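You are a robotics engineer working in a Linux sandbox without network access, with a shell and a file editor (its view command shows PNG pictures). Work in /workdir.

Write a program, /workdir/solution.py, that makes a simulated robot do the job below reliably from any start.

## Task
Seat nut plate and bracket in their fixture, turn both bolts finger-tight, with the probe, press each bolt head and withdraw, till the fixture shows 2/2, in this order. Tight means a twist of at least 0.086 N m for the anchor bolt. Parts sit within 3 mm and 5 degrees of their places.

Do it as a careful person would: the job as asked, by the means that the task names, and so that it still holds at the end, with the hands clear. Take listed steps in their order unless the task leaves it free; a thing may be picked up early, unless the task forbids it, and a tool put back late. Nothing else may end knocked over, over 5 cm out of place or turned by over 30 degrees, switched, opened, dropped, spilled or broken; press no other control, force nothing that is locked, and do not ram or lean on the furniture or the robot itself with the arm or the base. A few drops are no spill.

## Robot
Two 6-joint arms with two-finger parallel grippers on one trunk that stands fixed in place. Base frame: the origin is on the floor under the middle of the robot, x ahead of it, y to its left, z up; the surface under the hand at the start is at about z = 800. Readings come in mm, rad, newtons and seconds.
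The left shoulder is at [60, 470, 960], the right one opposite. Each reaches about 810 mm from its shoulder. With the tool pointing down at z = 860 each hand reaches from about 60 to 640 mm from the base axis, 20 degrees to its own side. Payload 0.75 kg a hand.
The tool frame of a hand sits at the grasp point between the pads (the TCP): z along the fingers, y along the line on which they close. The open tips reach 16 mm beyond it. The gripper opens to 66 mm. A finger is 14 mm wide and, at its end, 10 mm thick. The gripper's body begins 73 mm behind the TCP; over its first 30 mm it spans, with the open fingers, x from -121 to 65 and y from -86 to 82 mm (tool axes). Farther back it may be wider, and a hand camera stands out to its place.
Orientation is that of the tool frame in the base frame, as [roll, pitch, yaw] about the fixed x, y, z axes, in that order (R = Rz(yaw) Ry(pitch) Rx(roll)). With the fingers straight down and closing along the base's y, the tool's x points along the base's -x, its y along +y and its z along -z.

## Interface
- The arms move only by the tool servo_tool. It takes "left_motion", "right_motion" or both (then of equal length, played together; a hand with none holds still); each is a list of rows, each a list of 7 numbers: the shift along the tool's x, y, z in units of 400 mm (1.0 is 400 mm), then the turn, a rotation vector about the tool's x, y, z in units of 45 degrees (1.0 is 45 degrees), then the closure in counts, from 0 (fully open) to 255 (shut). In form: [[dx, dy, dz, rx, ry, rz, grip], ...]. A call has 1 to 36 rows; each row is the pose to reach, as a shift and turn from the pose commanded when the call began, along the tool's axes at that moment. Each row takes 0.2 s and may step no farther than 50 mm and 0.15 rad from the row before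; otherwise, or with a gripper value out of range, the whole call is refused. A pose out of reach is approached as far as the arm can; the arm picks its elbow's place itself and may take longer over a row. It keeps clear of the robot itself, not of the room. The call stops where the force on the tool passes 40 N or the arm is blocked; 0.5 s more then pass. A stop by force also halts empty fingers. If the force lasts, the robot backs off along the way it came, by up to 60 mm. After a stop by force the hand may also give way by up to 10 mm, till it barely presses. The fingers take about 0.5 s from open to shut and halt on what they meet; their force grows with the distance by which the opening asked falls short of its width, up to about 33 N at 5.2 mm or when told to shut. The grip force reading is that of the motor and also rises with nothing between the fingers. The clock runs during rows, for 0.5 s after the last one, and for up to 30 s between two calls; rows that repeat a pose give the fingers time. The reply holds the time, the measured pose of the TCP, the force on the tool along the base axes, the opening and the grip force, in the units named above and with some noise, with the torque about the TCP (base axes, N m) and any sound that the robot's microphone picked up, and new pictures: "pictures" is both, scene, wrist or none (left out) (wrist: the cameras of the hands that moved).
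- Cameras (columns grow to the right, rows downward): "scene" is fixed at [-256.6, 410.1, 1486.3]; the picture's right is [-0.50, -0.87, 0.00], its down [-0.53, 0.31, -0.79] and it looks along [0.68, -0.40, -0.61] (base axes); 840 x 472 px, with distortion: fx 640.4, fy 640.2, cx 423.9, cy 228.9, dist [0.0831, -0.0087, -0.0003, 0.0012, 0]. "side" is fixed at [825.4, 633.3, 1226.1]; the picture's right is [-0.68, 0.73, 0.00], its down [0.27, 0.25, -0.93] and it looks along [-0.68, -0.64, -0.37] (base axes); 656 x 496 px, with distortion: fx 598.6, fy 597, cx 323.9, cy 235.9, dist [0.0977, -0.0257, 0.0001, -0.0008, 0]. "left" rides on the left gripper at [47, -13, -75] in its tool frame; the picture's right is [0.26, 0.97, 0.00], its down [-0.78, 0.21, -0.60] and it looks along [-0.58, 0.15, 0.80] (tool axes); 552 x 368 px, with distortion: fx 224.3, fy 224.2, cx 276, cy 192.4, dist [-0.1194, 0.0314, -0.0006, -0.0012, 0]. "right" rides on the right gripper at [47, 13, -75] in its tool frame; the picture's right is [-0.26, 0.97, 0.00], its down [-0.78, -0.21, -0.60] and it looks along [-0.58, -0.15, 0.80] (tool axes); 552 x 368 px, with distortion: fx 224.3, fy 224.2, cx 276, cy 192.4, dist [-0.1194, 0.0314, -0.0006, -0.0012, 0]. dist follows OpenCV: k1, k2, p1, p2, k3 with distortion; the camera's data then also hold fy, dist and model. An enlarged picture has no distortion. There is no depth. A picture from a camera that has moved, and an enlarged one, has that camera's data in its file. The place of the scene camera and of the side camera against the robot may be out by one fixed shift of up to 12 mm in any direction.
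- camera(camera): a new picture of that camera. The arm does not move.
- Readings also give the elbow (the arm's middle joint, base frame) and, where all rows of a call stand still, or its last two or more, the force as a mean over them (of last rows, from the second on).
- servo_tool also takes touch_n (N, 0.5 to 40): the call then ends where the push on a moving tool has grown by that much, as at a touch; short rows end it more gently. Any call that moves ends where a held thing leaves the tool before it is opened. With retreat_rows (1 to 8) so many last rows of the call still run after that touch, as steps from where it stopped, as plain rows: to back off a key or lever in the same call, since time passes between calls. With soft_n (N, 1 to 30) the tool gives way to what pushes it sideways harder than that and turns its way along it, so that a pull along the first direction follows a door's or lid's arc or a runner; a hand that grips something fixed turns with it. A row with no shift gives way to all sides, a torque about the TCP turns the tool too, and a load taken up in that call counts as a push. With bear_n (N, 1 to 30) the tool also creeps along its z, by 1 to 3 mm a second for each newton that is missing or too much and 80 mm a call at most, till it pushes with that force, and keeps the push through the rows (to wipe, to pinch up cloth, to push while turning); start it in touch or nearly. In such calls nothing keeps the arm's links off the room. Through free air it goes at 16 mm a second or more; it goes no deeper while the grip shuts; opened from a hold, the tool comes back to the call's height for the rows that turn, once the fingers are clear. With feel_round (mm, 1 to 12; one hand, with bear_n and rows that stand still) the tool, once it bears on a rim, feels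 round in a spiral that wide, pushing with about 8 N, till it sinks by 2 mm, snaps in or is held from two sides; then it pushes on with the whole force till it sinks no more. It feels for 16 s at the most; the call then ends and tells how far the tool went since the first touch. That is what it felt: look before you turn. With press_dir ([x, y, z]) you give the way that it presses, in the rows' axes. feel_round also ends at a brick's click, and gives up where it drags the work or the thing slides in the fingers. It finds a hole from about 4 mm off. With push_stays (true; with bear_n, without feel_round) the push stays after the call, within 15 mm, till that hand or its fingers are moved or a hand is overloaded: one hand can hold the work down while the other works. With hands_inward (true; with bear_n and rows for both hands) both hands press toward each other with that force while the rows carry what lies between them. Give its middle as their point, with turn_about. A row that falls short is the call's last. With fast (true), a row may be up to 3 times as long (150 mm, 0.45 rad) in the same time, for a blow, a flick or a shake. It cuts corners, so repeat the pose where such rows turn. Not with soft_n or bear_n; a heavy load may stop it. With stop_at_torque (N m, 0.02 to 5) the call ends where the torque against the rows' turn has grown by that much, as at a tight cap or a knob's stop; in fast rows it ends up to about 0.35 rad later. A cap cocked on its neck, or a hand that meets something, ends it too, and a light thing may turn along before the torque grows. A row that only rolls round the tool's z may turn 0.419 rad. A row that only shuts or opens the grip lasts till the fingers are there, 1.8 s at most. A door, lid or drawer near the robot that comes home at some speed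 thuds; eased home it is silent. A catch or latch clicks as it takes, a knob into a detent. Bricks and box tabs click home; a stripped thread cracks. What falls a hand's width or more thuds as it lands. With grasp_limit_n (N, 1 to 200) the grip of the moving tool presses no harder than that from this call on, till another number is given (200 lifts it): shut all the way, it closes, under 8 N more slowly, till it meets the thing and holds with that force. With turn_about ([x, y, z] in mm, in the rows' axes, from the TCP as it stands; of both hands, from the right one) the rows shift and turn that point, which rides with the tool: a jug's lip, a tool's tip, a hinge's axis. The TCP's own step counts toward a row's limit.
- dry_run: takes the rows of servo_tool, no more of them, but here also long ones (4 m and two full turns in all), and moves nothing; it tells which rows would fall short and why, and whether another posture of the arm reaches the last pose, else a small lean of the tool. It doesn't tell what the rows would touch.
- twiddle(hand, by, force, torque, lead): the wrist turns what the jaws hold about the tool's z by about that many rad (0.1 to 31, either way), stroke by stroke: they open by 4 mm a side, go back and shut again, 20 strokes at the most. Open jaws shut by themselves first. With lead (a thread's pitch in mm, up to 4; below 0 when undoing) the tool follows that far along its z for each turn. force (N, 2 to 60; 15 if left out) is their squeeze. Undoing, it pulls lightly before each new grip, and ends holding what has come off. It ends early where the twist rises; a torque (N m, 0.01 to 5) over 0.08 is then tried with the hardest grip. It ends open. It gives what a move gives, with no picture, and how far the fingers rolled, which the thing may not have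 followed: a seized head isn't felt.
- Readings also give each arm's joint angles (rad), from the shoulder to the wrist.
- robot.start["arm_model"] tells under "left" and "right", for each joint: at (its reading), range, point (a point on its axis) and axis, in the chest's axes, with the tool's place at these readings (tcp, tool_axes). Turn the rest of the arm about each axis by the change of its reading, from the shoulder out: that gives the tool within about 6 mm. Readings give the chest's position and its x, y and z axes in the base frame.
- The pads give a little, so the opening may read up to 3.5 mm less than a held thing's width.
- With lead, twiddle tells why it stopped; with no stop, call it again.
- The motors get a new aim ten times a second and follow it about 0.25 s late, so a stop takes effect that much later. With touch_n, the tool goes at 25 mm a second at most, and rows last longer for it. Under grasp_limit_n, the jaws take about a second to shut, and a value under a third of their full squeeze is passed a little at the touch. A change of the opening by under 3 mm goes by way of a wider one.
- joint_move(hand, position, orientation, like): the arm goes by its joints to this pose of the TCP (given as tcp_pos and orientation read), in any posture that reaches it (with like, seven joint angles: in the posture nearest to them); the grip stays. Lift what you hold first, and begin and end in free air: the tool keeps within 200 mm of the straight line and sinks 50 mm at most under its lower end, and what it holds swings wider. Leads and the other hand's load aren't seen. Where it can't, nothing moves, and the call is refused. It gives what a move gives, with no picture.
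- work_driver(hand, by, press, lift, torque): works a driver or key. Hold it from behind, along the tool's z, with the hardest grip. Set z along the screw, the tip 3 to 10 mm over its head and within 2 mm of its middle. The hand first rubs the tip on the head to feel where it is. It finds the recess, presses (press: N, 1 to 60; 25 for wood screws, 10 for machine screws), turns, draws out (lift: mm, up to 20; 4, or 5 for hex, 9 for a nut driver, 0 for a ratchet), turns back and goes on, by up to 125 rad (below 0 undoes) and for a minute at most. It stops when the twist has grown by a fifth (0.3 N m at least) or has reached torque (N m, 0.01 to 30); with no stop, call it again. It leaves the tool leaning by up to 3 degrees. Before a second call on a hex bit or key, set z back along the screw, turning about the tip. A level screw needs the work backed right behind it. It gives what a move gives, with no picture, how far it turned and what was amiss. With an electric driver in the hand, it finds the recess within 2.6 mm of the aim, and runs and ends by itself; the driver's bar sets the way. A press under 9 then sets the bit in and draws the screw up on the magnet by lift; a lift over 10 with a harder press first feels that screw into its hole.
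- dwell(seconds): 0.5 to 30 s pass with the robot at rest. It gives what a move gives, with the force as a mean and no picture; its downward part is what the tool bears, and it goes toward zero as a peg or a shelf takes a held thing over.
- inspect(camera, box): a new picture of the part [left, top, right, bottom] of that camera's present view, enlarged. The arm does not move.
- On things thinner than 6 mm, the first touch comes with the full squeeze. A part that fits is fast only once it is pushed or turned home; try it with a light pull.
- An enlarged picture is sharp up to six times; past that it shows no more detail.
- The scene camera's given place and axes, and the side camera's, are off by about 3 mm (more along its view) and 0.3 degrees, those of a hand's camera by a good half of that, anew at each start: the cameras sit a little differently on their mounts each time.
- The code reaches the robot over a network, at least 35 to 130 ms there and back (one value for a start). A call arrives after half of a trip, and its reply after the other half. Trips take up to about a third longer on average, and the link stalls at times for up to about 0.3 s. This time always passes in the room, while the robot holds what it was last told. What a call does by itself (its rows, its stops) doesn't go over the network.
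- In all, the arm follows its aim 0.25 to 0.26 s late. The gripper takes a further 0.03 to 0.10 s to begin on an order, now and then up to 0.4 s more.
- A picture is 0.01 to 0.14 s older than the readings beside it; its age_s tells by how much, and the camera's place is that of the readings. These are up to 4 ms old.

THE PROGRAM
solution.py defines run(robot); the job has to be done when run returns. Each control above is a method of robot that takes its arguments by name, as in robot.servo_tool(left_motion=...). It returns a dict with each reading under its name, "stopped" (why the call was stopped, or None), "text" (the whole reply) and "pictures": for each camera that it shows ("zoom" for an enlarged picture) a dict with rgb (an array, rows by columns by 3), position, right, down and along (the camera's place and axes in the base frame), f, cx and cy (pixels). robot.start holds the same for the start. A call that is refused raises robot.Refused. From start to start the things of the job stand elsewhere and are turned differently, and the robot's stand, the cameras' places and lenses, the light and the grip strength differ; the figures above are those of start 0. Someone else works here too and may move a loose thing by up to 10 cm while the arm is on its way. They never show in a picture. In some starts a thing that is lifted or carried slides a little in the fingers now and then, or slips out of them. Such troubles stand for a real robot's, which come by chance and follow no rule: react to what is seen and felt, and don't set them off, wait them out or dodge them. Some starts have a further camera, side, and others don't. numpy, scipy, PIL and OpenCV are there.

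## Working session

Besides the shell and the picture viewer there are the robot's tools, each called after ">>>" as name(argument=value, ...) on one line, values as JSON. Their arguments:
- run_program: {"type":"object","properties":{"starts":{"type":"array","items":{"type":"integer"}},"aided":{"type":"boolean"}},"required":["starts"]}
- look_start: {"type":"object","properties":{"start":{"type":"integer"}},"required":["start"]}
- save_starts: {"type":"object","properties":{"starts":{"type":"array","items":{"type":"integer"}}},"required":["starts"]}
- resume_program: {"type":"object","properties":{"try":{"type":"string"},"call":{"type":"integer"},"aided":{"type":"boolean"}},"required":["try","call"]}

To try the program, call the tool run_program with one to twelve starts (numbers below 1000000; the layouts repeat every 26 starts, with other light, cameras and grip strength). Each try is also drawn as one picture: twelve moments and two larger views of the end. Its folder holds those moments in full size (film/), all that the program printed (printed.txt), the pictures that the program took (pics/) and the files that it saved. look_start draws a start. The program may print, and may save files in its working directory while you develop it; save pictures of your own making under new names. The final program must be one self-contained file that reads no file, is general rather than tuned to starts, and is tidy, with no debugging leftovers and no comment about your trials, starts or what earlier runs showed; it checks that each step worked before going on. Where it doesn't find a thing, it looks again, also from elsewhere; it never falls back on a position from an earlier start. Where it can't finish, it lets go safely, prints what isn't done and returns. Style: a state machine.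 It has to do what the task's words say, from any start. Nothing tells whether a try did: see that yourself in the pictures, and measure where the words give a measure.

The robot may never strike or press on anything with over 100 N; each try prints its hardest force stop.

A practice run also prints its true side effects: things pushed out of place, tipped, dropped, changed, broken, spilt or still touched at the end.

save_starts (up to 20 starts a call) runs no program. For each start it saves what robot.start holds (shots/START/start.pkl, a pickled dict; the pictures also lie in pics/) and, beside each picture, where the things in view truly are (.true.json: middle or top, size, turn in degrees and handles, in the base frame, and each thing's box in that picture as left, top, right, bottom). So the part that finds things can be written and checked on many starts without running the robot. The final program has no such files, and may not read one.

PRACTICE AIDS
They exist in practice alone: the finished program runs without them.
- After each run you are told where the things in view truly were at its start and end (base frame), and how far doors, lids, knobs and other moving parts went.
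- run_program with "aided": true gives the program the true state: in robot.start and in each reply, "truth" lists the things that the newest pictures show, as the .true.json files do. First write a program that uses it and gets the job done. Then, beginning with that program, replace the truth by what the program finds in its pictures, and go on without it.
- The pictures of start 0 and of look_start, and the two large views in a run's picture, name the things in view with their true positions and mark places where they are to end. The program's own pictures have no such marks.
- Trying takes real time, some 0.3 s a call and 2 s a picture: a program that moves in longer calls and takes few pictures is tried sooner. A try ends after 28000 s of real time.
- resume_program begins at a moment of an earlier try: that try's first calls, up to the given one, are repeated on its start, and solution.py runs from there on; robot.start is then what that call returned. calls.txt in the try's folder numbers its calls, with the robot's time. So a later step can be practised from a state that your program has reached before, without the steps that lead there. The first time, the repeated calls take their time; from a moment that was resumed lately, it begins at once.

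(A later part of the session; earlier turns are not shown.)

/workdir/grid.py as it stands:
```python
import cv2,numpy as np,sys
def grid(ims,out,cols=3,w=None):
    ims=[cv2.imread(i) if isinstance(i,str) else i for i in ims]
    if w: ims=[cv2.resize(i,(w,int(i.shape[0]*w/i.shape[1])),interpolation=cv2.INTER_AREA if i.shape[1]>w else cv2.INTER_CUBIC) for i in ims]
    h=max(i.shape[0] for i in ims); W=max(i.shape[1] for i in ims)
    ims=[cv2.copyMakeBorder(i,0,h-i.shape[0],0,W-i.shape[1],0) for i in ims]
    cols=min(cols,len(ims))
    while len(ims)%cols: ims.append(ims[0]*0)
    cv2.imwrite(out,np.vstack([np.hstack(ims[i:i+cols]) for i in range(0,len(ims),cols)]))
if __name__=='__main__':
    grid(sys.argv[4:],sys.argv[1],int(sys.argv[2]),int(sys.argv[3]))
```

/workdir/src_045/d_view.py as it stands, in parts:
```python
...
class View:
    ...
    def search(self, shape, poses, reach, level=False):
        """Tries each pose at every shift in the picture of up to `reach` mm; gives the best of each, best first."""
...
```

```bash
cd /workdir; grep -E "STATE|SETBACK|LEG|LOCATED|TRUTHNEW|STOOD|SWUNG|ENDFOR|TEXT" runs/046_start145/log.txt | cut -c1-170 | sed -n '8,200p'; for s in 155 154 136 141 142; do echo == $s; grep -E "SETBACK|STATE withdraw" runs/046_start$s/log.txt | cut -c1-150; done
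```

```text
LOCATED probe [ 493.5 -263.2  890. ] tilt 0.2 TRUE ([496.0, -262.0, 890.0], -19.0, 0) 8 calls 50s
LOCATED holder [ 409.9 -350.8  829.1] tilt 0.2 TRUE None 4 calls 34s
LOCATED block [ 299.1 -349.9  810.9] tilt 0.1 TRUE ([305.0, -350.0, 811.0], -90.0, 0) 4 calls 25s
LOCATED bracket [429.4  -2.  819. ] tilt 0.1 TRUE ([431.0, -1.0, 819.0], 124.0, 0) 6 calls 82s
LOCATED nut plate [393.   -2.8 808.7] tilt 58.0 TRUE ([467.0, 163.0, 807.0], 1.0, 0) 8 calls 125s
LOCATED first bolt [ 497.6 -175.1  812.8] tilt 0.0 TRUE ([501.0, -173.0, 813.0], 24.0, 0) 4 calls 146s
LOCATED second bolt [ 354.9 -304.3  812.7] tilt 0.0 TRUE ([359.0, -304.0, 813.0], 170.0, 0) 4 calls 165s
STATE seat_plate 68 12 min
LEG NONE 0.7s
    89 TRUTHNEW probe [493.0, -264.0, 901.0] -19.0 1
   ENDFOR probe [ 108. -301.   -0.] hold [ -0.    0.2 150.1] tilt 1.2
    91 TRUTHNEW probe [469.0, -461.0, 906.0] -44.0 1
    93 TRUTHNEW probe [469.0, -461.0, 897.0] -44.0 1
    95 TRUTHNEW probe [467.0, -462.0, 890.0] -44.0 0
LOCATED probe [ 466.1 -462.4  890. ] tilt 0.1 TRUE ([469.0, -463.0, 890.0], -44.0, 0) 4 calls 23s
LEG NONE 0.7s
    120 TRUTHNEW anchor bracket [429.0, 1.0, 847.0] 124.0 1
    122 TRUTHNEW anchor bracket [429.0, 2.0, 853.0] 124.0 1
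   ENDFOR bracket [-33. 301.  -0.] hold [29.2 -3.2 37.6] tilt 0.7
    123 TRUTHNEW anchor bracket [325.0, 135.0, 846.0] 91.0 1
    125 TRUTHNEW anchor bracket [323.0, 138.0, 832.0] 90.0 1
    127 TRUTHNEW anchor bracket [324.0, 139.0, 825.0] 90.0 1
    129 TRUTHNEW anchor bracket [323.0, 139.0, 819.0] 90.0 0
LOCATED bracket [325.4 138.  818.7] tilt 0.0 TRUE ([324.0, 138.0, 819.0], 90.0, 0) 7 calls 79s
LEG NONE 0.9s
LOCATED nut plate [ 508.4 -114.8  882.2] tilt 76.3 TRUE ([467.0, 163.0, 807.0], 1.0, 0) 30 calls 185s
LEG NONE 0.0s
    183 TRUTHNEW anchor bolt [465.0, -235.0, 811.0] -55.0 112
SETBACK the first bolt is not where it was
STATE seat_plate 185 21 min
LOCATED first bolt [ 464.9 -235.5  812.3] tilt 111.8 TRUE ([465.0, -235.0, 811.0], -55.0, 112) 12 calls 121s
LEG NONE 0.0s
SETBACK the nut plate could not be gripped as it has to be
STATE seat_plate 201 23 min
LOCATED nut plate [ 503.6 -143.4  890.9] tilt 81.0 TRUE ([467.0, 163.0, 807.0], 1.0, 0) 6 calls 48s
LEG NONE 0.0s
    228 TRUTHNEW anchor bolt [464.0, -234.0, 844.0] -54.0 110
    230 TRUTHNEW anchor bolt [463.0, -234.0, 857.0] -53.0 110
   ENDFOR first bolt [ 10. 190.  17.] hold [-11.6   0.8  25.3] tilt 108.6
    231 TRUTHNEW anchor bolt [377.0, -24.0, 874.0] -69.0 111
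    232 TRUTHNEW anchor bolt [362.0, 17.0, 832.0] -75.0 113
    234 TRUTHNEW anchor bolt [363.0, 19.0, 821.0] -75.0 113
    236 TRUTHNEW anchor bolt [363.0, 19.0, 813.0] -75.0 114
LOCATED first bolt [363.2  22.2 812.3] tilt 111.8 TRUE ([365.0, 21.0, 811.0], -65.0, 112) 6 calls 51s
LEG NONE 0.0s
SETBACK the nut plate could not be gripped as it has to be
STATE seat_plate 246 26 min
LOCATED nut plate [ 526.2 -134.   902. ] tilt 73.6 TRUE ([467.0, 163.0, 807.0], 1.0, 0) 6 calls 37s
LEG NONE 0.0s
SETBACK the nut plate could not be gripped as it has to be
STATE seat_plate 256 27 min
LOCATED nut plate [ 511.4 -146.9  922.5] tilt 54.3 TRUE ([467.0, 163.0, 807.0], 1.0, 0) 9 calls 60s
LEG NONE 0.9s
SETBACK the nut plate could not be gripped as it has to be
STATE seat_plate 269 28 min
LOCATED nut plate [ 499.6 -176.5  914.3] tilt 77.5 TRUE ([467.0, 163.0, 807.0], 1.0, 0) 5 calls 30s
LEG NONE 0.0s
SETBACK the nut plate could not be gripped as it has to be
STATE seat_plate 278 29 min
LOCATED nut plate [ 498.2 -202.1  911.8] tilt 76.4 TRUE ([467.0, 163.0, 807.0], 1.0, 0) 4 calls 27s
LEG NONE 0.0s
SETBACK the nut plate could not be gripped as it has to be
STATE seat_plate 286 29 min
LOCATED nut plate [ 497.4 -209.7  938.2] tilt 61.8 TRUE ([467.0, 163.0, 807.0], 1.0, 0) 8 calls 76s
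LEG nut plate right cost 36.1 interim w 23.8 at [ 0. 20. 18.] lean 75/51 19.3s
SETBACK the nut plate is not where it was
== 155
SETBACK the first bolt is not where it was
SETBACK the left hand rests on something
STATE withdraw 800 58 min
== 154
SETBACK the fingers missed the first bolt
SETBACK the fingers missed the second bolt
SETBACK the left hand rests on something
SETBACK the left arm stopped in row 12 (left hand): the held thing left the tool; the commanded pose is now the measured one
SETBACK the left arm stopped in row 4 (left hand): the force on the tool passed its limit at 40 N (the readings are from after the stop); the commande
STATE withdraw 820 50 min
== 136
STATE withdraw 628 43 min
== 141
SETBACK the probe does not go down
STATE withdraw 759 43 min
== 142
STATE withdraw 510 31 min
```

```bash
cd /workdir; grep -E "(SCAN|EXAM) nut plate" runs/046_start145/log.txt | sed 's/np.float64//g' | cut -c1-230 | head -40; grep -E "(SCAN|EXAM) nut plate" runs/045_start145/log.txt | sed 's/np.float64//g' | cut -c1-230 | head -8
```

```text
   SCAN nut plate [([391, 6, 813], 0.63, 0.96), ([390, 6, 813], 0.63, 0.96), ([467, 153, 799], 0.61, 0.99), ([467, 154, 801], 0.61, 0.99), ([384, -158, 829], 0.51, 1.0)]
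    54 EXAM nut plate 1 here [0.77, 0.55, 0.51, 0.5] both -0.21 
    56 EXAM nut plate 2 here [0.81, 0.69, 0.58, 0.55] both -0.21 
    58 EXAM nut plate 3 here [(0.67), (0.66), (0.62), (0.62)] both -0.21 
    60 EXAM nut plate 4 here [0.49, 0.47, (0.46), 0.36] both 0.70 [393.2  -2.5 808.8] tilt 58.2
    151 EXAM nut plate 1 here [0.1, 0.09, 0.09, 0.09] both -0.21 
    153 EXAM nut plate 2 here [0.11, 0.1, 0.09, 0.09] both 0.06 [402.1 -20.9 814.3] tilt 59.8
   SCAN nut plate [([385, -5, 810], 0.25, 1.0), ([385, -5, 811], 0.25, 1.0), ([371, -4, 796], 0.23, 1.0), ([376, -5, 819], 0.2, 1.0), ([366, -89, 820], 0.18, 0.82)]
   SCAN nut plate [([384, -150, 831], 0.53, 0.81), ([384, -151, 831], 0.53, 0.82), ([512, -64, 817], 0.45, 0.96), ([510, 47, 815], 0.45, 1.0), ([515, -62, 810], 0.45, 0.99)]
    164 EXAM nut plate 1 here [(0.84), (0.82), (0.82), (0.7)] both -0.21 
    167 EXAM nut plate 2 here [0.32, -0.21, -0.21, -0.21] both 0.40 [ 394.7 -161.5  857.8] tilt 79.8
    170 EXAM nut plate 3 here [0.41, 0.31, 0.3, -0.21] both 0.46 [ 394.6 -161.9  860.7] tilt 80.0
    173 EXAM nut plate 4 here [0.38, 0.32, (0.29), (0.28)] both 0.46 [ 394.6 -161.9  860.7] tilt 80.0
    175 EXAM nut plate 1 here [0.58, 0.58, 0.56, 0.54] both -0.21 
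    177 EXAM nut plate 2 here [0.6, 0.51, 0.49, 0.49] both 0.51 [522.  -67.7 871.7] tilt 71.4
    179 EXAM nut plate 3 here [0.54, 0.53, 0.53, 0.52] both 0.54 [ 508.5 -114.4  882.5] tilt 76.1
    207 EXAM nut plate 1 here [0.65, 0.65, 0.65, 0.65] both -0.21 
    209 EXAM nut plate 2 here [0.58, 0.57, 0.57, 0.56] both 0.53 [ 501.6 -126.3  913.3] tilt 55.6
    211 EXAM nut plate 3 here [0.59, 0.59, 0.59, 0.59] both 0.57 [ 503.3 -142.6  891. ] tilt 79.9
    252 EXAM nut plate 1 here [0.64, 0.64, 0.63, 0.63] both -0.21 
    254 EXAM nut plate 2 here [0.61, 0.58, 0.58, 0.57] both 0.48 [ 523.4 -135.2  898.9] tilt 73.3
    256 EXAM nut plate 3 here [0.6, 0.6, 0.6, 0.6] both 0.58 [ 526.  -134.2  902.2] tilt 72.2
    262 EXAM nut plate 1 here [0.63, 0.61, 0.6, 0.53] both -0.21 
    264 EXAM nut plate 2 here [0.61, 0.54, 0.54, 0.53] both 0.51 [ 531.6 -127.   892.2] tilt 53.6
    266 EXAM nut plate 3 here [] both 0.51 [ 531.6 -127.   892.2] tilt 53.6
    269 EXAM nut plate 4 here [0.6, 0.6, 0.6, 0.6] both 0.52 [ 512.8 -148.6  922.1] tilt 54.2
    276 EXAM nut plate 1 here [0.62, 0.61, 0.6, 0.58] both -0.21 
    278 EXAM nut plate 2 here [0.61, 0.58, 0.57, 0.55] both 0.59 [ 500.2 -176.4  913.8] tilt 77.8
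    284 EXAM nut plate 1 here [0.6, 0.6, 0.6, 0.6] both -0.21 
    286 EXAM nut plate 2 here [0.61, 0.56, 0.51, 0.5] both 0.58 [ 498.3 -202.6  911.6] tilt 76.5
    292 EXAM nut plate 1 here [0.56, 0.54, 0.54, 0.53] both -0.21 
    294 EXAM nut plate 2 here [0.61, 0.6, 0.57, 0.55] both 0.48 [ 487.5 -213.9  950.2] tilt 50.3
    296 EXAM nut plate 3 here [0.58, 0.58, 0.51, 0.5] both 0.50 [ 501.4 -234.7  910.8] tilt 81.9
    298 EXAM nut plate 4 here [0.62, 0.59, 0.57, 0.55] both 0.51 [ 497.9 -210.4  937.3] tilt 62.8
   SCAN nut plate [([390, 5, 813], 0.63, 0.96), ([388, 9, 812], 0.62, 0.95), ([467, 153, 799], 0.61, 0.99), ([467, 153, 801], 0.61, 0.99), ([384, -168, 830], 0.51, 1.0)]
    54 EXAM nut plate 1 here [0.77, 0.77, 0.53, 0.48] both -0.21 
    56 EXAM nut plate 2 here [0.78, 0.77, 0.77, 0.55] both -0.21 
    58 EXAM nut plate 3 here [0.76, 0.76, (0.71), (0.68)] both -0.21 
    60 EXAM nut plate 4 here [(0.62), 0.54, (0.48), (0.45)] both 0.73 [397.4  -6.6 805.8] tilt 55.1
```

```bash
cd /workdir; grep -E "(SCAN|EXAM|LOCATED) nut plate" runs/044_start145/log.txt | sed 's/np.float64//g' | cut -c1-200 | head -8; cd runs/046_start145; python ../../grid.py ../../v/b145.jpg 4 450 f054_exam.jpg f056_exam.jpg f058_exam.jpg f060_exam.jpg f164_exam.jpg f177_exam.jpg f211_exam.jpg f278_exam.jpg; cd ../..; grep -hE "LOCATED nut plate" runs/04[0-6]*/log.txt | grep -vE "tilt [0-4]\." | cut -c1-130 | head -20
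```

```text
   SCAN nut plate [([388, 10, 813], 0.62, 0.98), ([467, 154, 801], 0.61, 1.0), ([390, 6, 813], 0.61, 0.95), ([467, 154, 800], 0.6, 1.0), ([384, -163, 830], 0.5, 1.0)]
    55 EXAM nut plate 1 here [(0.28), (0.24), 0.21, 0.17] both -0.21 
    58 EXAM nut plate 2 here [0.61, (0.6), (0.59), (0.55)] both 0.33 [394.5  -6.3 823. ] tilt 108.1
    60 EXAM nut plate 3 here [(0.49), (0.45), (0.4), (0.4)] both 0.48 [405.3 -12.1 806.4] tilt 81.1
    62 EXAM nut plate 4 here [0.48, 0.47, 0.45, 0.45] both 0.48 [405.3 -12.1 806.4] tilt 81.1
    65 EXAM nut plate 1 here [0.61, 0.61, 0.6, 0.6] both -0.21 
    67 EXAM nut plate 2 here [0.85, 0.85, 0.85, 0.85] both -0.21 
    69 EXAM nut plate 3 here [0.89, 0.89, 0.89, 0.89] both 0.71 [466.4 158.7 807.6] tilt 0.7
LOCATED nut plate [343.4 137.5 821. ] tilt 16.1 TRUE ([340.0, 140.0, 822.0], 90.0, 18) 9 calls 95s
LOCATED nut plate [330.7 281.3 816.9] tilt 90.6 TRUE ([340.0, 279.0, 819.0], 84.0, 89) 12 calls 86s
LOCATED nut plate [335.3 273.9 817.6] tilt 95.7 TRUE ([345.0, 272.0, 819.0], 126.0, 96) 10 calls 73s
LOCATED nut plate [331.  279.2 815.3] tilt 93.0 TRUE ([341.0, 279.0, 819.0], 95.0, 91) 10 calls 76s
LOCATED nut plate [328.4 270.5 819.3] tilt 95.6 TRUE ([339.0, 271.0, 819.0], 58.0, 85) 10 calls 58s
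LOCATED nut plate [335.7 270.7 823.9] tilt 102.3 TRUE ([348.0, 273.0, 814.0], 57.0, 171) 6 calls 43s
LOCATED nut plate [338.4 267.5 813.6] tilt 95.9 TRUE ([348.0, 273.0, 814.0], 57.0, 171) 8 calls 74s
LOCATED nut plate [353.4 272.6 819.3] tilt 8.0 TRUE ([361.0, 277.0, 814.0], 87.0, 172) 10 calls 61s
LOCATED nut plate [396.9  -6.7 805.9] tilt 55.2 TRUE ([467.0, 163.0, 807.0], 1.0, 0) 8 calls 125s
LOCATED nut plate [393.   -2.8 808.7] tilt 58.0 TRUE ([467.0, 163.0, 807.0], 1.0, 0) 8 calls 125s
LOCATED nut plate [ 508.4 -114.8  882.2] tilt 76.3 TRUE ([467.0, 163.0, 807.0], 1.0, 0) 30 calls 185s
LOCATED nut plate [ 503.6 -143.4  890.9] tilt 81.0 TRUE ([467.0, 163.0, 807.0], 1.0, 0) 6 calls 48s
LOCATED nut plate [ 526.2 -134.   902. ] tilt 73.6 TRUE ([467.0, 163.0, 807.0], 1.0, 0) 6 calls 37s
LOCATED nut plate [ 511.4 -146.9  922.5] tilt 54.3 TRUE ([467.0, 163.0, 807.0], 1.0, 0) 9 calls 60s
LOCATED nut plate [ 499.6 -176.5  914.3] tilt 77.5 TRUE ([467.0, 163.0, 807.0], 1.0, 0) 5 calls 30s
LOCATED nut plate [ 498.2 -202.1  911.8] tilt 76.4 TRUE ([467.0, 163.0, 807.0], 1.0, 0) 4 calls 27s
LOCATED nut plate [ 497.4 -209.7  938.2] tilt 61.8 TRUE ([467.0, 163.0, 807.0], 1.0, 0) 8 calls 76s
```

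View /workdir/v/b145.jpg

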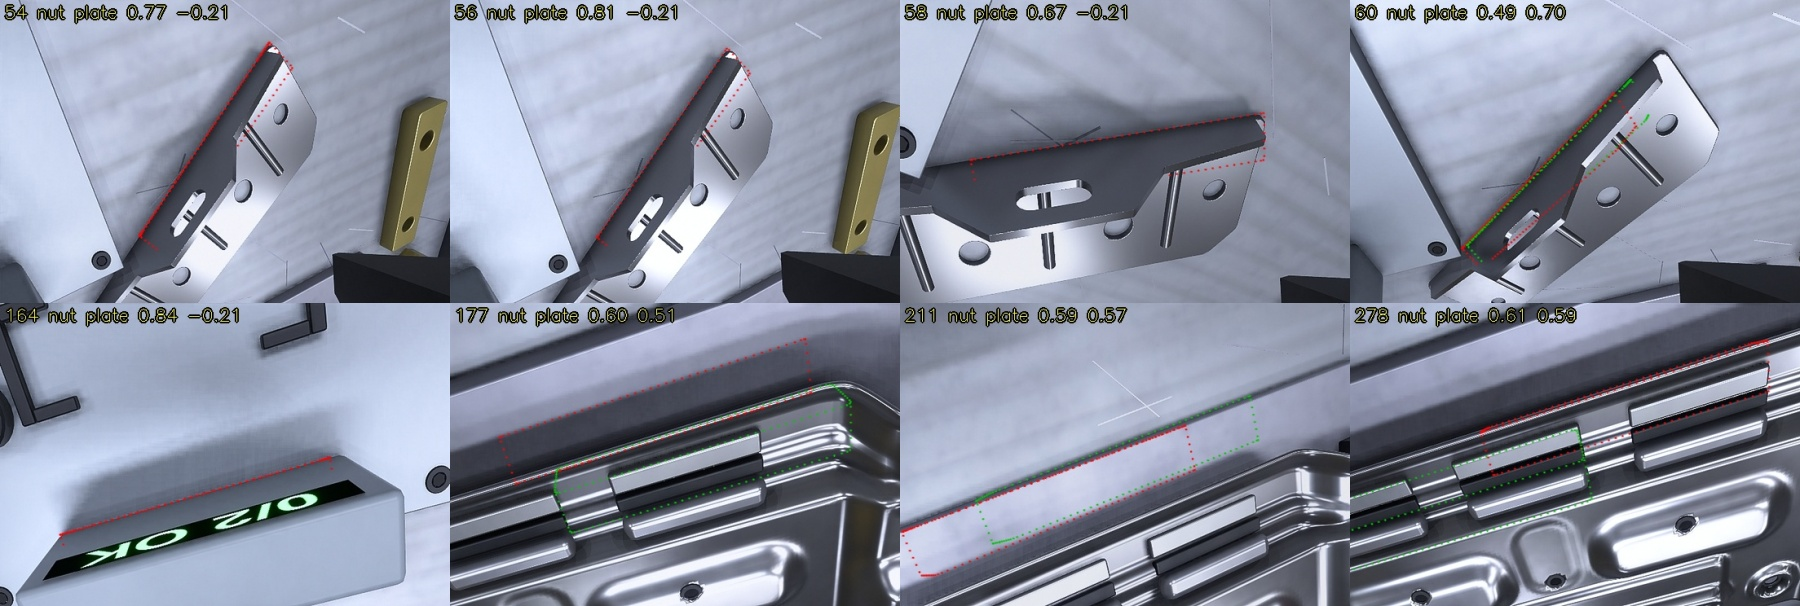

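```bash
cd /workdir; cat > an3.py <<'E'
import glob,re,numpy as np
for name in ('nut plate','block'):
    rows=[]
    for f in sorted(glob.glob('runs/0[34]*/log.txt')):
        cur=[]
        for l in open(f):
            l=l.replace('np.float64','')
            m=re.search(r'EXAM '+name+r' (\d) here \[\(?(-?[\d.]+)',l)
            if m:
                if m[1]=='1': cur=[]
                cur.append(float(m[2]))
            if l.startswith('LOCATED '+name) and cur: rows.append((max(cur),cur,f[5:18],l[8:100].strip())); cur=[]
    print(name,len(rows),'with a look over 0.70:',sum(r[0]>0.7 for r in rows),'first look <=0.7:',sum(r[1][0]<=0.7 for r in rows))
    for r in sorted(rows,key=lambda r:r[0]):
        if r[0]<=0.7 and '046_start145' not in r[2]: print('  ',*r[1:])
E
python an3.py
```

```text
nut plate 222 with a look over 0.70: 213 first look <=0.7: 17
   [0.65, 0.54, 0.7] 042_start78/l nut plate [335.7 270.7 823.9] tilt 102.3 TRUE ([348.0, 273.0, 814.0], 57.0, 171) 6 calls 43s
   [0.68, 0.59, 0.63, 0.7] 042_start78/l nut plate [338.4 267.5 813.6] tilt 95.9 TRUE ([348.0, 273.0, 814.0], 57.0, 171) 8 calls 74s
block 90 with a look over 0.70: 90 first look <=0.7: 0
```

```bash
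cd /workdir && grep -n "tint" -r src/ && cat final.py && wc -l src/*
```

```text
src/b_shapes.py:71:    A coloured one has a tint: weights for red, green and blue that tell it from grey.
src/b_shapes.py:74:    def __init__(self, solids, step, period=2 * np.pi, tint=None):
src/b_shapes.py:79:        self.period, self.tint, self.grain = period, tint, float(np.clip(self.radius / 35, 0.6, 2))
src/d_view.py:194:        return Fit(pose, support * (0.7 if self.lacks_tint(shape, pose) else 1), share, information, weights.sum())
src/d_view.py:196:    def lacks_tint(self, shape, pose):
src/d_view.py:200:        return shape.tint is not None and len(rows) > 2 and np.median(colours @ shape.tint / colours.max(axis=1)) < 0.15
src/c_models.py:56:              2.5, np.pi, tint=(0.5, 0.5, -1))
src/c_models.py:68:              2.5, np.pi, tint=(-1, 0, 1))
"""Builds the tidy program from src/."""
import re,sys,ast
from tools import src
HEAD='''"""Seats a nut plate and a bracket in their fixture, turns in two bolts, and has them checked with a probe.

The things are found by fitting their outlines in the pictures of the hands' cameras. One Kalman filter holds their
poses together with the errors of the arms and the cameras, a planner picks the grips and the ways, and the state
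machine `Job`, at the end of this file, does and checks one step after the other.
"""
'''
out=[]
for line in src().split('\n'):
    s=line.strip()
    if s.startswith("say('SETBACK'"): out.append(line[:len(line)-len(s)]+"print(f'Setback in {state.__name__}: {trouble}')"); continue
    if s.startswith(('say(','EXAMINED(','cv2.imwrite(')): continue
    out.append(line.replace('except Stopped as stop:','except Stopped:'))
text=HEAD+'\n'.join(out).rstrip('\n')+'\n'
ast.parse(text)
for w in ('say(','SPY','TRUTH','tw(','imwrite','truth','open('): assert not re.search(r'(?<![a-z_])'+re.escape(w),text),w
open(sys.argv[1] if len(sys.argv)>1 else 'solution.py','w').write(text)
L=text.split('\n'); print(len(L),'lines; over 120:',sum(len(l)>120 for l in L),'over 130:',sum(len(l)>130 for l in L),'max',max(map(len,L)))
    87 src/a_geometry.py
   114 src/b_shapes.py
    98 src/c_models.py
   242 src/d_view.py
    62 src/e_linkage.py
    75 src/f_belief.py
   223 src/g_arm.py
    61 src/h_eyes.py
   203 src/i_bench.py
   389 src/j_planner.py
   307 src/k_scout.py
   298 src/l_hands.py
   291 src/m_job.py
  2450 total
```

```bash
cd /workdir && cat src/d_view.py
```

```text
# ---------------------------------------------------------------- pictures and fitting shapes to them

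class Fit:
    """A pose found in a picture, how much of the shape's outline supports it, and how well it is pinned down."""

    def __init__(self, pose, support=0.0, seen=0.0, information=np.zeros((6, 6)), outline=0.0):
        self.pose, self.support, self.seen, self.information = pose, support, seen, information
        self.evidence = (support - 0.3) * outline

    @property
    def merit(self):
        return self.support - 0.3 * max(0.7 - self.seen, 0)


class View:
    """An undistorted picture, its camera's pose, and what is known to block its sight."""

    def __init__(self, picture, camera=None):
        self.rgb = np.ascontiguousarray(picture['rgb'])
        self.f, self.centre = picture['f'], np.array([picture['cx'], picture['cy']])
        self.size = np.array(self.rgb.shape[1::-1])
        self.camera = self.given_camera(picture) if camera is None else camera
        self.blockers, self.source, self.mask = [], None, None
        self._slopes, self._responses = {}, {}

    @staticmethod
    def given_camera(picture):
        camera = frame(picture['position'], picture['right'], picture['down'], picture['along'])
        return shift(camera[:3, 3]) @ turn(rotation_vector(camera))

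    @property
    def eye(self):
        return self.camera[:3, 3]

    def project(self, points):
        local = carry(inverse(self.camera), points)
        return self.centre + self.f * local[..., :2] / np.maximum(local[..., 2:], 1e-3)

    def ray(self, pixel):
        flat = (np.asarray(pixel, float) - self.centre) / self.f
        return np.concatenate([flat, np.ones_like(flat[..., :1])], axis=-1) @ self.camera[:3, :3].T

    def on_level(self, pixel, z):
        ray = self.ray(pixel)
        return self.eye + ray * (z - self.eye[2]) / ray[..., 2:]

    def scale(self, point):
        """Pixels to the millimetre at a point."""
        return self.f / max((point - self.eye) @ self.camera[:3, 2], 10.0)

    def shows(self, points, border=2):
        points = np.atleast_2d(points)
        pixels = self.project(points)
        shown = ((pixels > border) & (pixels < self.size - 1 - border)).all(axis=1)
        for shape, pose, margin in self.blockers:
            back = inverse(pose)
            shown[shown] = ~shape.hides(carry(back, self.eye), carry(back, points[shown]), margin)
        return shown

    def from_above(self, points, border, scale):
        """The bench around some points as a camera in the same place would show it if it looked straight down."""
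        height = self.eye[2] - TABLE
        flat = points[:, :2] - self.eye[:2]
        low, high = flat.min(axis=0) - border, flat.max(axis=0) + border
        width, depth = ((high - low) * scale).astype(int)
        lens = dict(f=scale * height, cx=-low[0] * scale, cy=high[1] * scale)
        top = View(dict(lens, rgb=np.zeros((depth, width, 3), np.uint8)), frame(self.eye, X, -Y, -Z))
        ground = top.on_level(np.dstack(np.meshgrid(np.arange(width), np.arange(depth))), TABLE)
        smooth = cv2.GaussianBlur(self.rgb, (0, 0), max(0.35 * self.scale(points.mean(axis=0)) / scale, 0.3))
        top.rgb = cv2.remap(smooth, self.project(ground).astype(np.float32), None, cv2.INTER_LINEAR,
                            borderMode=cv2.BORDER_REPLICATE)
        top.mask = np.zeros((depth, width), np.uint8)
        corners = np.array([(3, 3), (self.size[0] - 4, 3), self.size - 4, (3, self.size[1] - 4)])
        cv2.fillConvexPoly(top.mask, top.project(self.eye + self.ray(corners)).clip(-9999, 9999).astype(np.int32), 1)
        return top

    def pass_over(self, shape, pose, whole):
        """Keeps a known thing out of searches: all that it covers, or just its edges."""
        if whole:
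            for solid in shape.solids:
                hull = cv2.convexHull(self.project(carry(pose, solid.corners)).clip(-9999, 9999).astype(np.int32))
                cv2.fillConvexPoly(self.mask, hull, 0)
        edges = shape.visible_edges(carry(inverse(pose), self.eye))[0]
        for pixel in self.project(carry(pose, edges)).clip(-9999, 9999):
            cv2.circle(self.mask, pixel.astype(int).tolist(), int(2.5 * self.scale(pose[:3, 3])), 0, -1)

    def outline(self, shape, pose):
        """The shape's visible edge samples: points, pixels, outward normals, weights, darkness; and their share."""
        points, tangents, outward, lengths, dark = shape.visible_edges(carry(inverse(pose), self.eye))
        points, tangents, outward = carry(pose, points), tangents @ pose[:3, :3].T, outward @ pose[:3, :3].T
        pixels = self.project(points)
        along = self.project(points + 0.1 * tangents) - pixels
        normals = unit(along[:, ::-1] * [1, -1])
        normals *= np.where(((self.project(points + 0.1 * outward) - pixels) * normals).sum(axis=1) < 0, -1, 1)[:, None]
        weights = lengths * np.linalg.norm(np.cross(tangents, unit(points - self.eye)), axis=1)
        shown = self.shows(points)
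        return (points[shown], pixels[shown], normals[shown], weights[shown], dark[shown],
                weights[shown].sum() / max(weights.sum(), 1e-9))

    def slopes(self, blur):
        if blur not in self._slopes:
            smooth = cv2.GaussianBlur(np.sqrt(self.rgb.astype(np.float32) + 12) * 22, (0, 0), blur)
            self._slopes[blur] = [cv2.Scharr(smooth, cv2.CV_32F, *order, scale=(blur + 0.6) / 32)
                                  for order in ((1, 0), (0, 1))]
        return self._slopes[blur]

    @staticmethod
    def edge_strength(dx, dy, nx, ny):
        """How strongly the colour changes across a direction and not along it, and whether it gets lighter."""
        across, along = dx * nx + dy * ny, dx * ny - dy * nx
        strength = np.sqrt((across ** 2).mean(axis=-1)) - np.sqrt((along ** 2).mean(axis=-1))
        return np.maximum(strength, 0), across.sum(axis=-1) > 0

    def responses(self, shrink):
        """Edge maps for 16 signed directions, on a picture made smaller by `shrink`."""
        if shrink not in self._responses:
            dx, dy = (slope[::shrink, ::shrink] for slope in self.slopes(max(0.8, 0.5 * shrink)))
            rising, falling = [], []
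            for angle in np.arange(8) * np.pi / 8:
                strength, lighter = self.edge_strength(dx, dy, np.float32(np.cos(angle)), np.float32(np.sin(angle)))
                searched = 1 if self.mask is None else self.mask[::shrink, ::shrink]
                strength = strength ** 2 / (strength ** 2 + 20) * searched
                for maps, side in ((rising, lighter), (falling, ~lighter)):
                    wide = cv2.dilate(strength * side, np.ones((3, 3), np.uint8))
                    maps.append(0.5 * (wide + strength * side))
            self._responses[shrink] = rising + falling
        return self._responses[shrink]

    def search(self, shape, poses, reach, level=False):
        """Tries each pose at every shift in the picture of up to `reach` mm; gives the best of each, best first."""
        scale = self.scale(carry(poses[0], shape.middle))
        shrink = int(np.clip(round(shape.grain * scale), 1, 8))
        radius = int(min(reach * scale, self.size.max()) / shrink) + 1
        signed = [np.pad(m, radius + 1) for m in self.responses(shrink)]
        either = [np.maximum(a, b) for a, b in zip(signed[:8], signed[8:])] * 2
        found, width = [], 2 * radius + 1
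        for pose in poses:
            _, pixels, normals, weights, dark, share = self.outline(shape, pose)
            if len(pixels) < 8:
                continue
            total = np.zeros((width, width), np.float32)
            bins = np.round(np.arctan2(normals[:, 1], normals[:, 0]) * 8 / np.pi).astype(int) % 16
            for (u, v), index, weight, is_dark in zip(np.round(pixels / shrink).astype(int) + 1, bins, weights, dark):
                total += (signed if is_dark else either)[index][v:v + width, u:u + width] * np.float32(weight)
            _, best, _, place = cv2.minMaxLoc(total)
            middle = carry(pose, shape.middle)
            pixel = self.project(middle) + (np.array(place) - radius) * shrink
            distance = length(middle - self.eye)
            moved = self.on_level(pixel, middle[2]) if level else self.eye + unit(self.ray(pixel)) * distance
            found.append(Fit(shift(moved - middle) @ pose, best / weights.sum(), share))
        return sorted(found, key=lambda fit: -fit.support)

    def edges_near(self, pixels, normals, dark, reach):
        """The edges within `reach` pixels of each sample, along its normal: their offsets and strengths."""
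        blur = 0.8 if reach < 8 else 1.3
        steps = np.arange(-np.ceil(reach) - 1, np.ceil(reach) + 1.5)
        grid = (pixels[:, None] + normals[:, None] * steps[:, None]).astype(np.float32)
        dx, dy = (cv2.remap(slope, grid, None, cv2.INTER_LINEAR) for slope in self.slopes(blur))
        strength, lighter = self.edge_strength(dx, dy, normals[:, 0, None, None], normals[:, 1, None, None])
        strength = strength * (lighter | (dark[:, None] == 0))
        before, here, after = strength[:, :-2], strength[:, 1:-1], strength[:, 2:]
        offsets = steps[1:-1] + 0.5 * (after - before) / np.maximum(2 * here - before - after, 1e-6)
        peak = (here >= before) & (here > after)
        return np.where(peak, offsets, 0), np.where(peak, here, 0)

    def refine(self, shape, pose, expected, doubt, reach=2.5):
        """Pulls a pose onto the edges within `reach` mm, held to the expected pose as far as its covariance says."""
        scale = self.scale(carry(pose, shape.middle))
        prior, tight = np.linalg.inv(doubt), max(0.8, 0.2 * scale)
        for width in np.geomspace(max(reach * scale / 1.5, tight), tight, 5):
            points, pixels, normals, weights, dark, share = self.outline(shape, pose)
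            if len(points) < 8:
                return Fit(pose)
            offsets, strengths = self.edges_near(pixels, normals, dark, 2.5 * width)
            sure = strengths ** 2 / (strengths ** 2 + 12)
            local = carry(inverse(self.camera), points)
            pull = np.c_[normals, -(normals * local[:, :2]).sum(axis=1) / local[:, 2]] * self.f / local[:, 2:]
            pull = pull @ self.camera[:3, :3].T
            jacobian = np.c_[pull, np.cross(points - pose[:3, 3], pull)]
            twist, error = np.zeros(6), twist_between(expected, pose)
            for _ in range(5):
                near = np.exp(-0.5 * ((offsets - (jacobian @ twist)[:, None]) / width) ** 2)
                votes = sure * (strengths + 10) / 20 * near
                trust = votes.sum(axis=1) / (votes.sum(axis=1) + 0.15)
                target = (votes * offsets).sum(axis=1) / (votes.sum(axis=1) + 1e-9)
                weight = trust * weights / weights.sum() * min(60, weights.sum() * scale / 8) / width ** 2
                information = jacobian.T @ (jacobian * weight[:, None])
                twist = np.linalg.solve(information + prior, jacobian.T @ (weight * target) - prior @ error)
            pose = nudged(pose, twist)
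        near = np.exp(-0.5 * ((offsets - (jacobian @ twist)[:, None]) / (1.3 * width)) ** 2)
        support = float((sure * near).max(axis=1) @ weights / weights.sum())
        return Fit(pose, support * (0.7 if self.lacks_tint(shape, pose) else 1), share, information, weights.sum())

    def lacks_tint(self, shape, pose):
        points = carry(pose, shape.middle + np.outer(np.linspace(-0.85, 0.85, 15) * shape.high[1], Y))
        columns, rows = self.project(points[self.shows(points)]).astype(int).T
        colours = self.rgb[rows, columns] + 1.0
        return shape.tint is not None and len(rows) > 2 and np.median(colours @ shape.tint / colours.max(axis=1)) < 0.15

    def vagueness(self, shape, pose):
        """The doubt that any one picture leaves: mostly in the distance, which it tells only by a thing's size."""
        ray = carry(pose, shape.middle) - self.eye
        doubt = spread(0.06 + length(ray) / 1500, 0.2)
        doubt[:3, :3] += np.outer(ray, ray) * (0.004 ** 2 + (0.25 / shape.radius) ** 2)
        return doubt

    def locate(self, shape, expected, doubt):
        """The best fit of a shape within its doubt: straight from the expected pose, or after a search around it."""
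        ray = unit(carry(expected, shape.middle) - self.eye)
        about_middle = cross_matrix(ray) @ lever(expected[:3, :3] @ shape.middle)[:3]
        sigma = np.sqrt(np.diag(about_middle @ doubt @ about_middle.T))
        axis = expected[:3, 2]
        spin = min(2.5 * np.sqrt(axis @ doubt[3:, 3:] @ axis), shape.period / 2)
        reach = 3 * sigma.max()
        fits = [self.refine(shape, expected, expected, doubt, np.clip(reach / 2, 1.2, 3))]
        if reach > 2.5 or spin * shape.radius > 2.5:
            count = int(spin * shape.radius / 3)
            turned = [expected @ turn(Z * angle) for angle in np.arange(-count, count + 1) * spin / (count + 0.5)]
            rough = self.search(shape, turned, reach + 1)
            fits += [self.refine(shape, fit.pose, expected, doubt, 2.4 * shape.grain) for fit in rough[:2]]

        def merit(fit):
            twist = twist_between(expected, fit.pose)
            return fit.support - 0.002 * twist @ np.linalg.solve(doubt, twist)
        best = max(fits, key=merit)
        likely = merit(best) > 0.8 * best.support
        return self.refine(shape, best.pose, expected, doubt, 1.2) if likely else Fit(expected)

    def agree(self, other, shape, fit, doubt):
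        """Takes a fit in this picture to another picture and back; gives the pose and support that both bear out."""
        def left_by(view, found):
            fitted = np.linalg.inv(np.linalg.inv(doubt) + found.information)
            return fitted + view.vagueness(shape, found.pose) + spread(0.6, 0.3)
        there = other.locate(shape, fit.pose, left_by(self, fit) + other.vagueness(shape, fit.pose))
        doubt_here = left_by(other, there) + self.vagueness(shape, there.pose)
        back = self.refine(shape, there.pose, there.pose, doubt_here, 1.5)
        share = left_by(other, there) @ np.linalg.inv(left_by(other, there) + left_by(self, back))
        support = min(there.support, back.support) * 0.6 + max(there.support, back.support) * 0.4
        between = nudged(there.pose, share @ twist_between(there.pose, back.pose))
        return Fit(between, support, (there.seen + back.seen) / 2)
```

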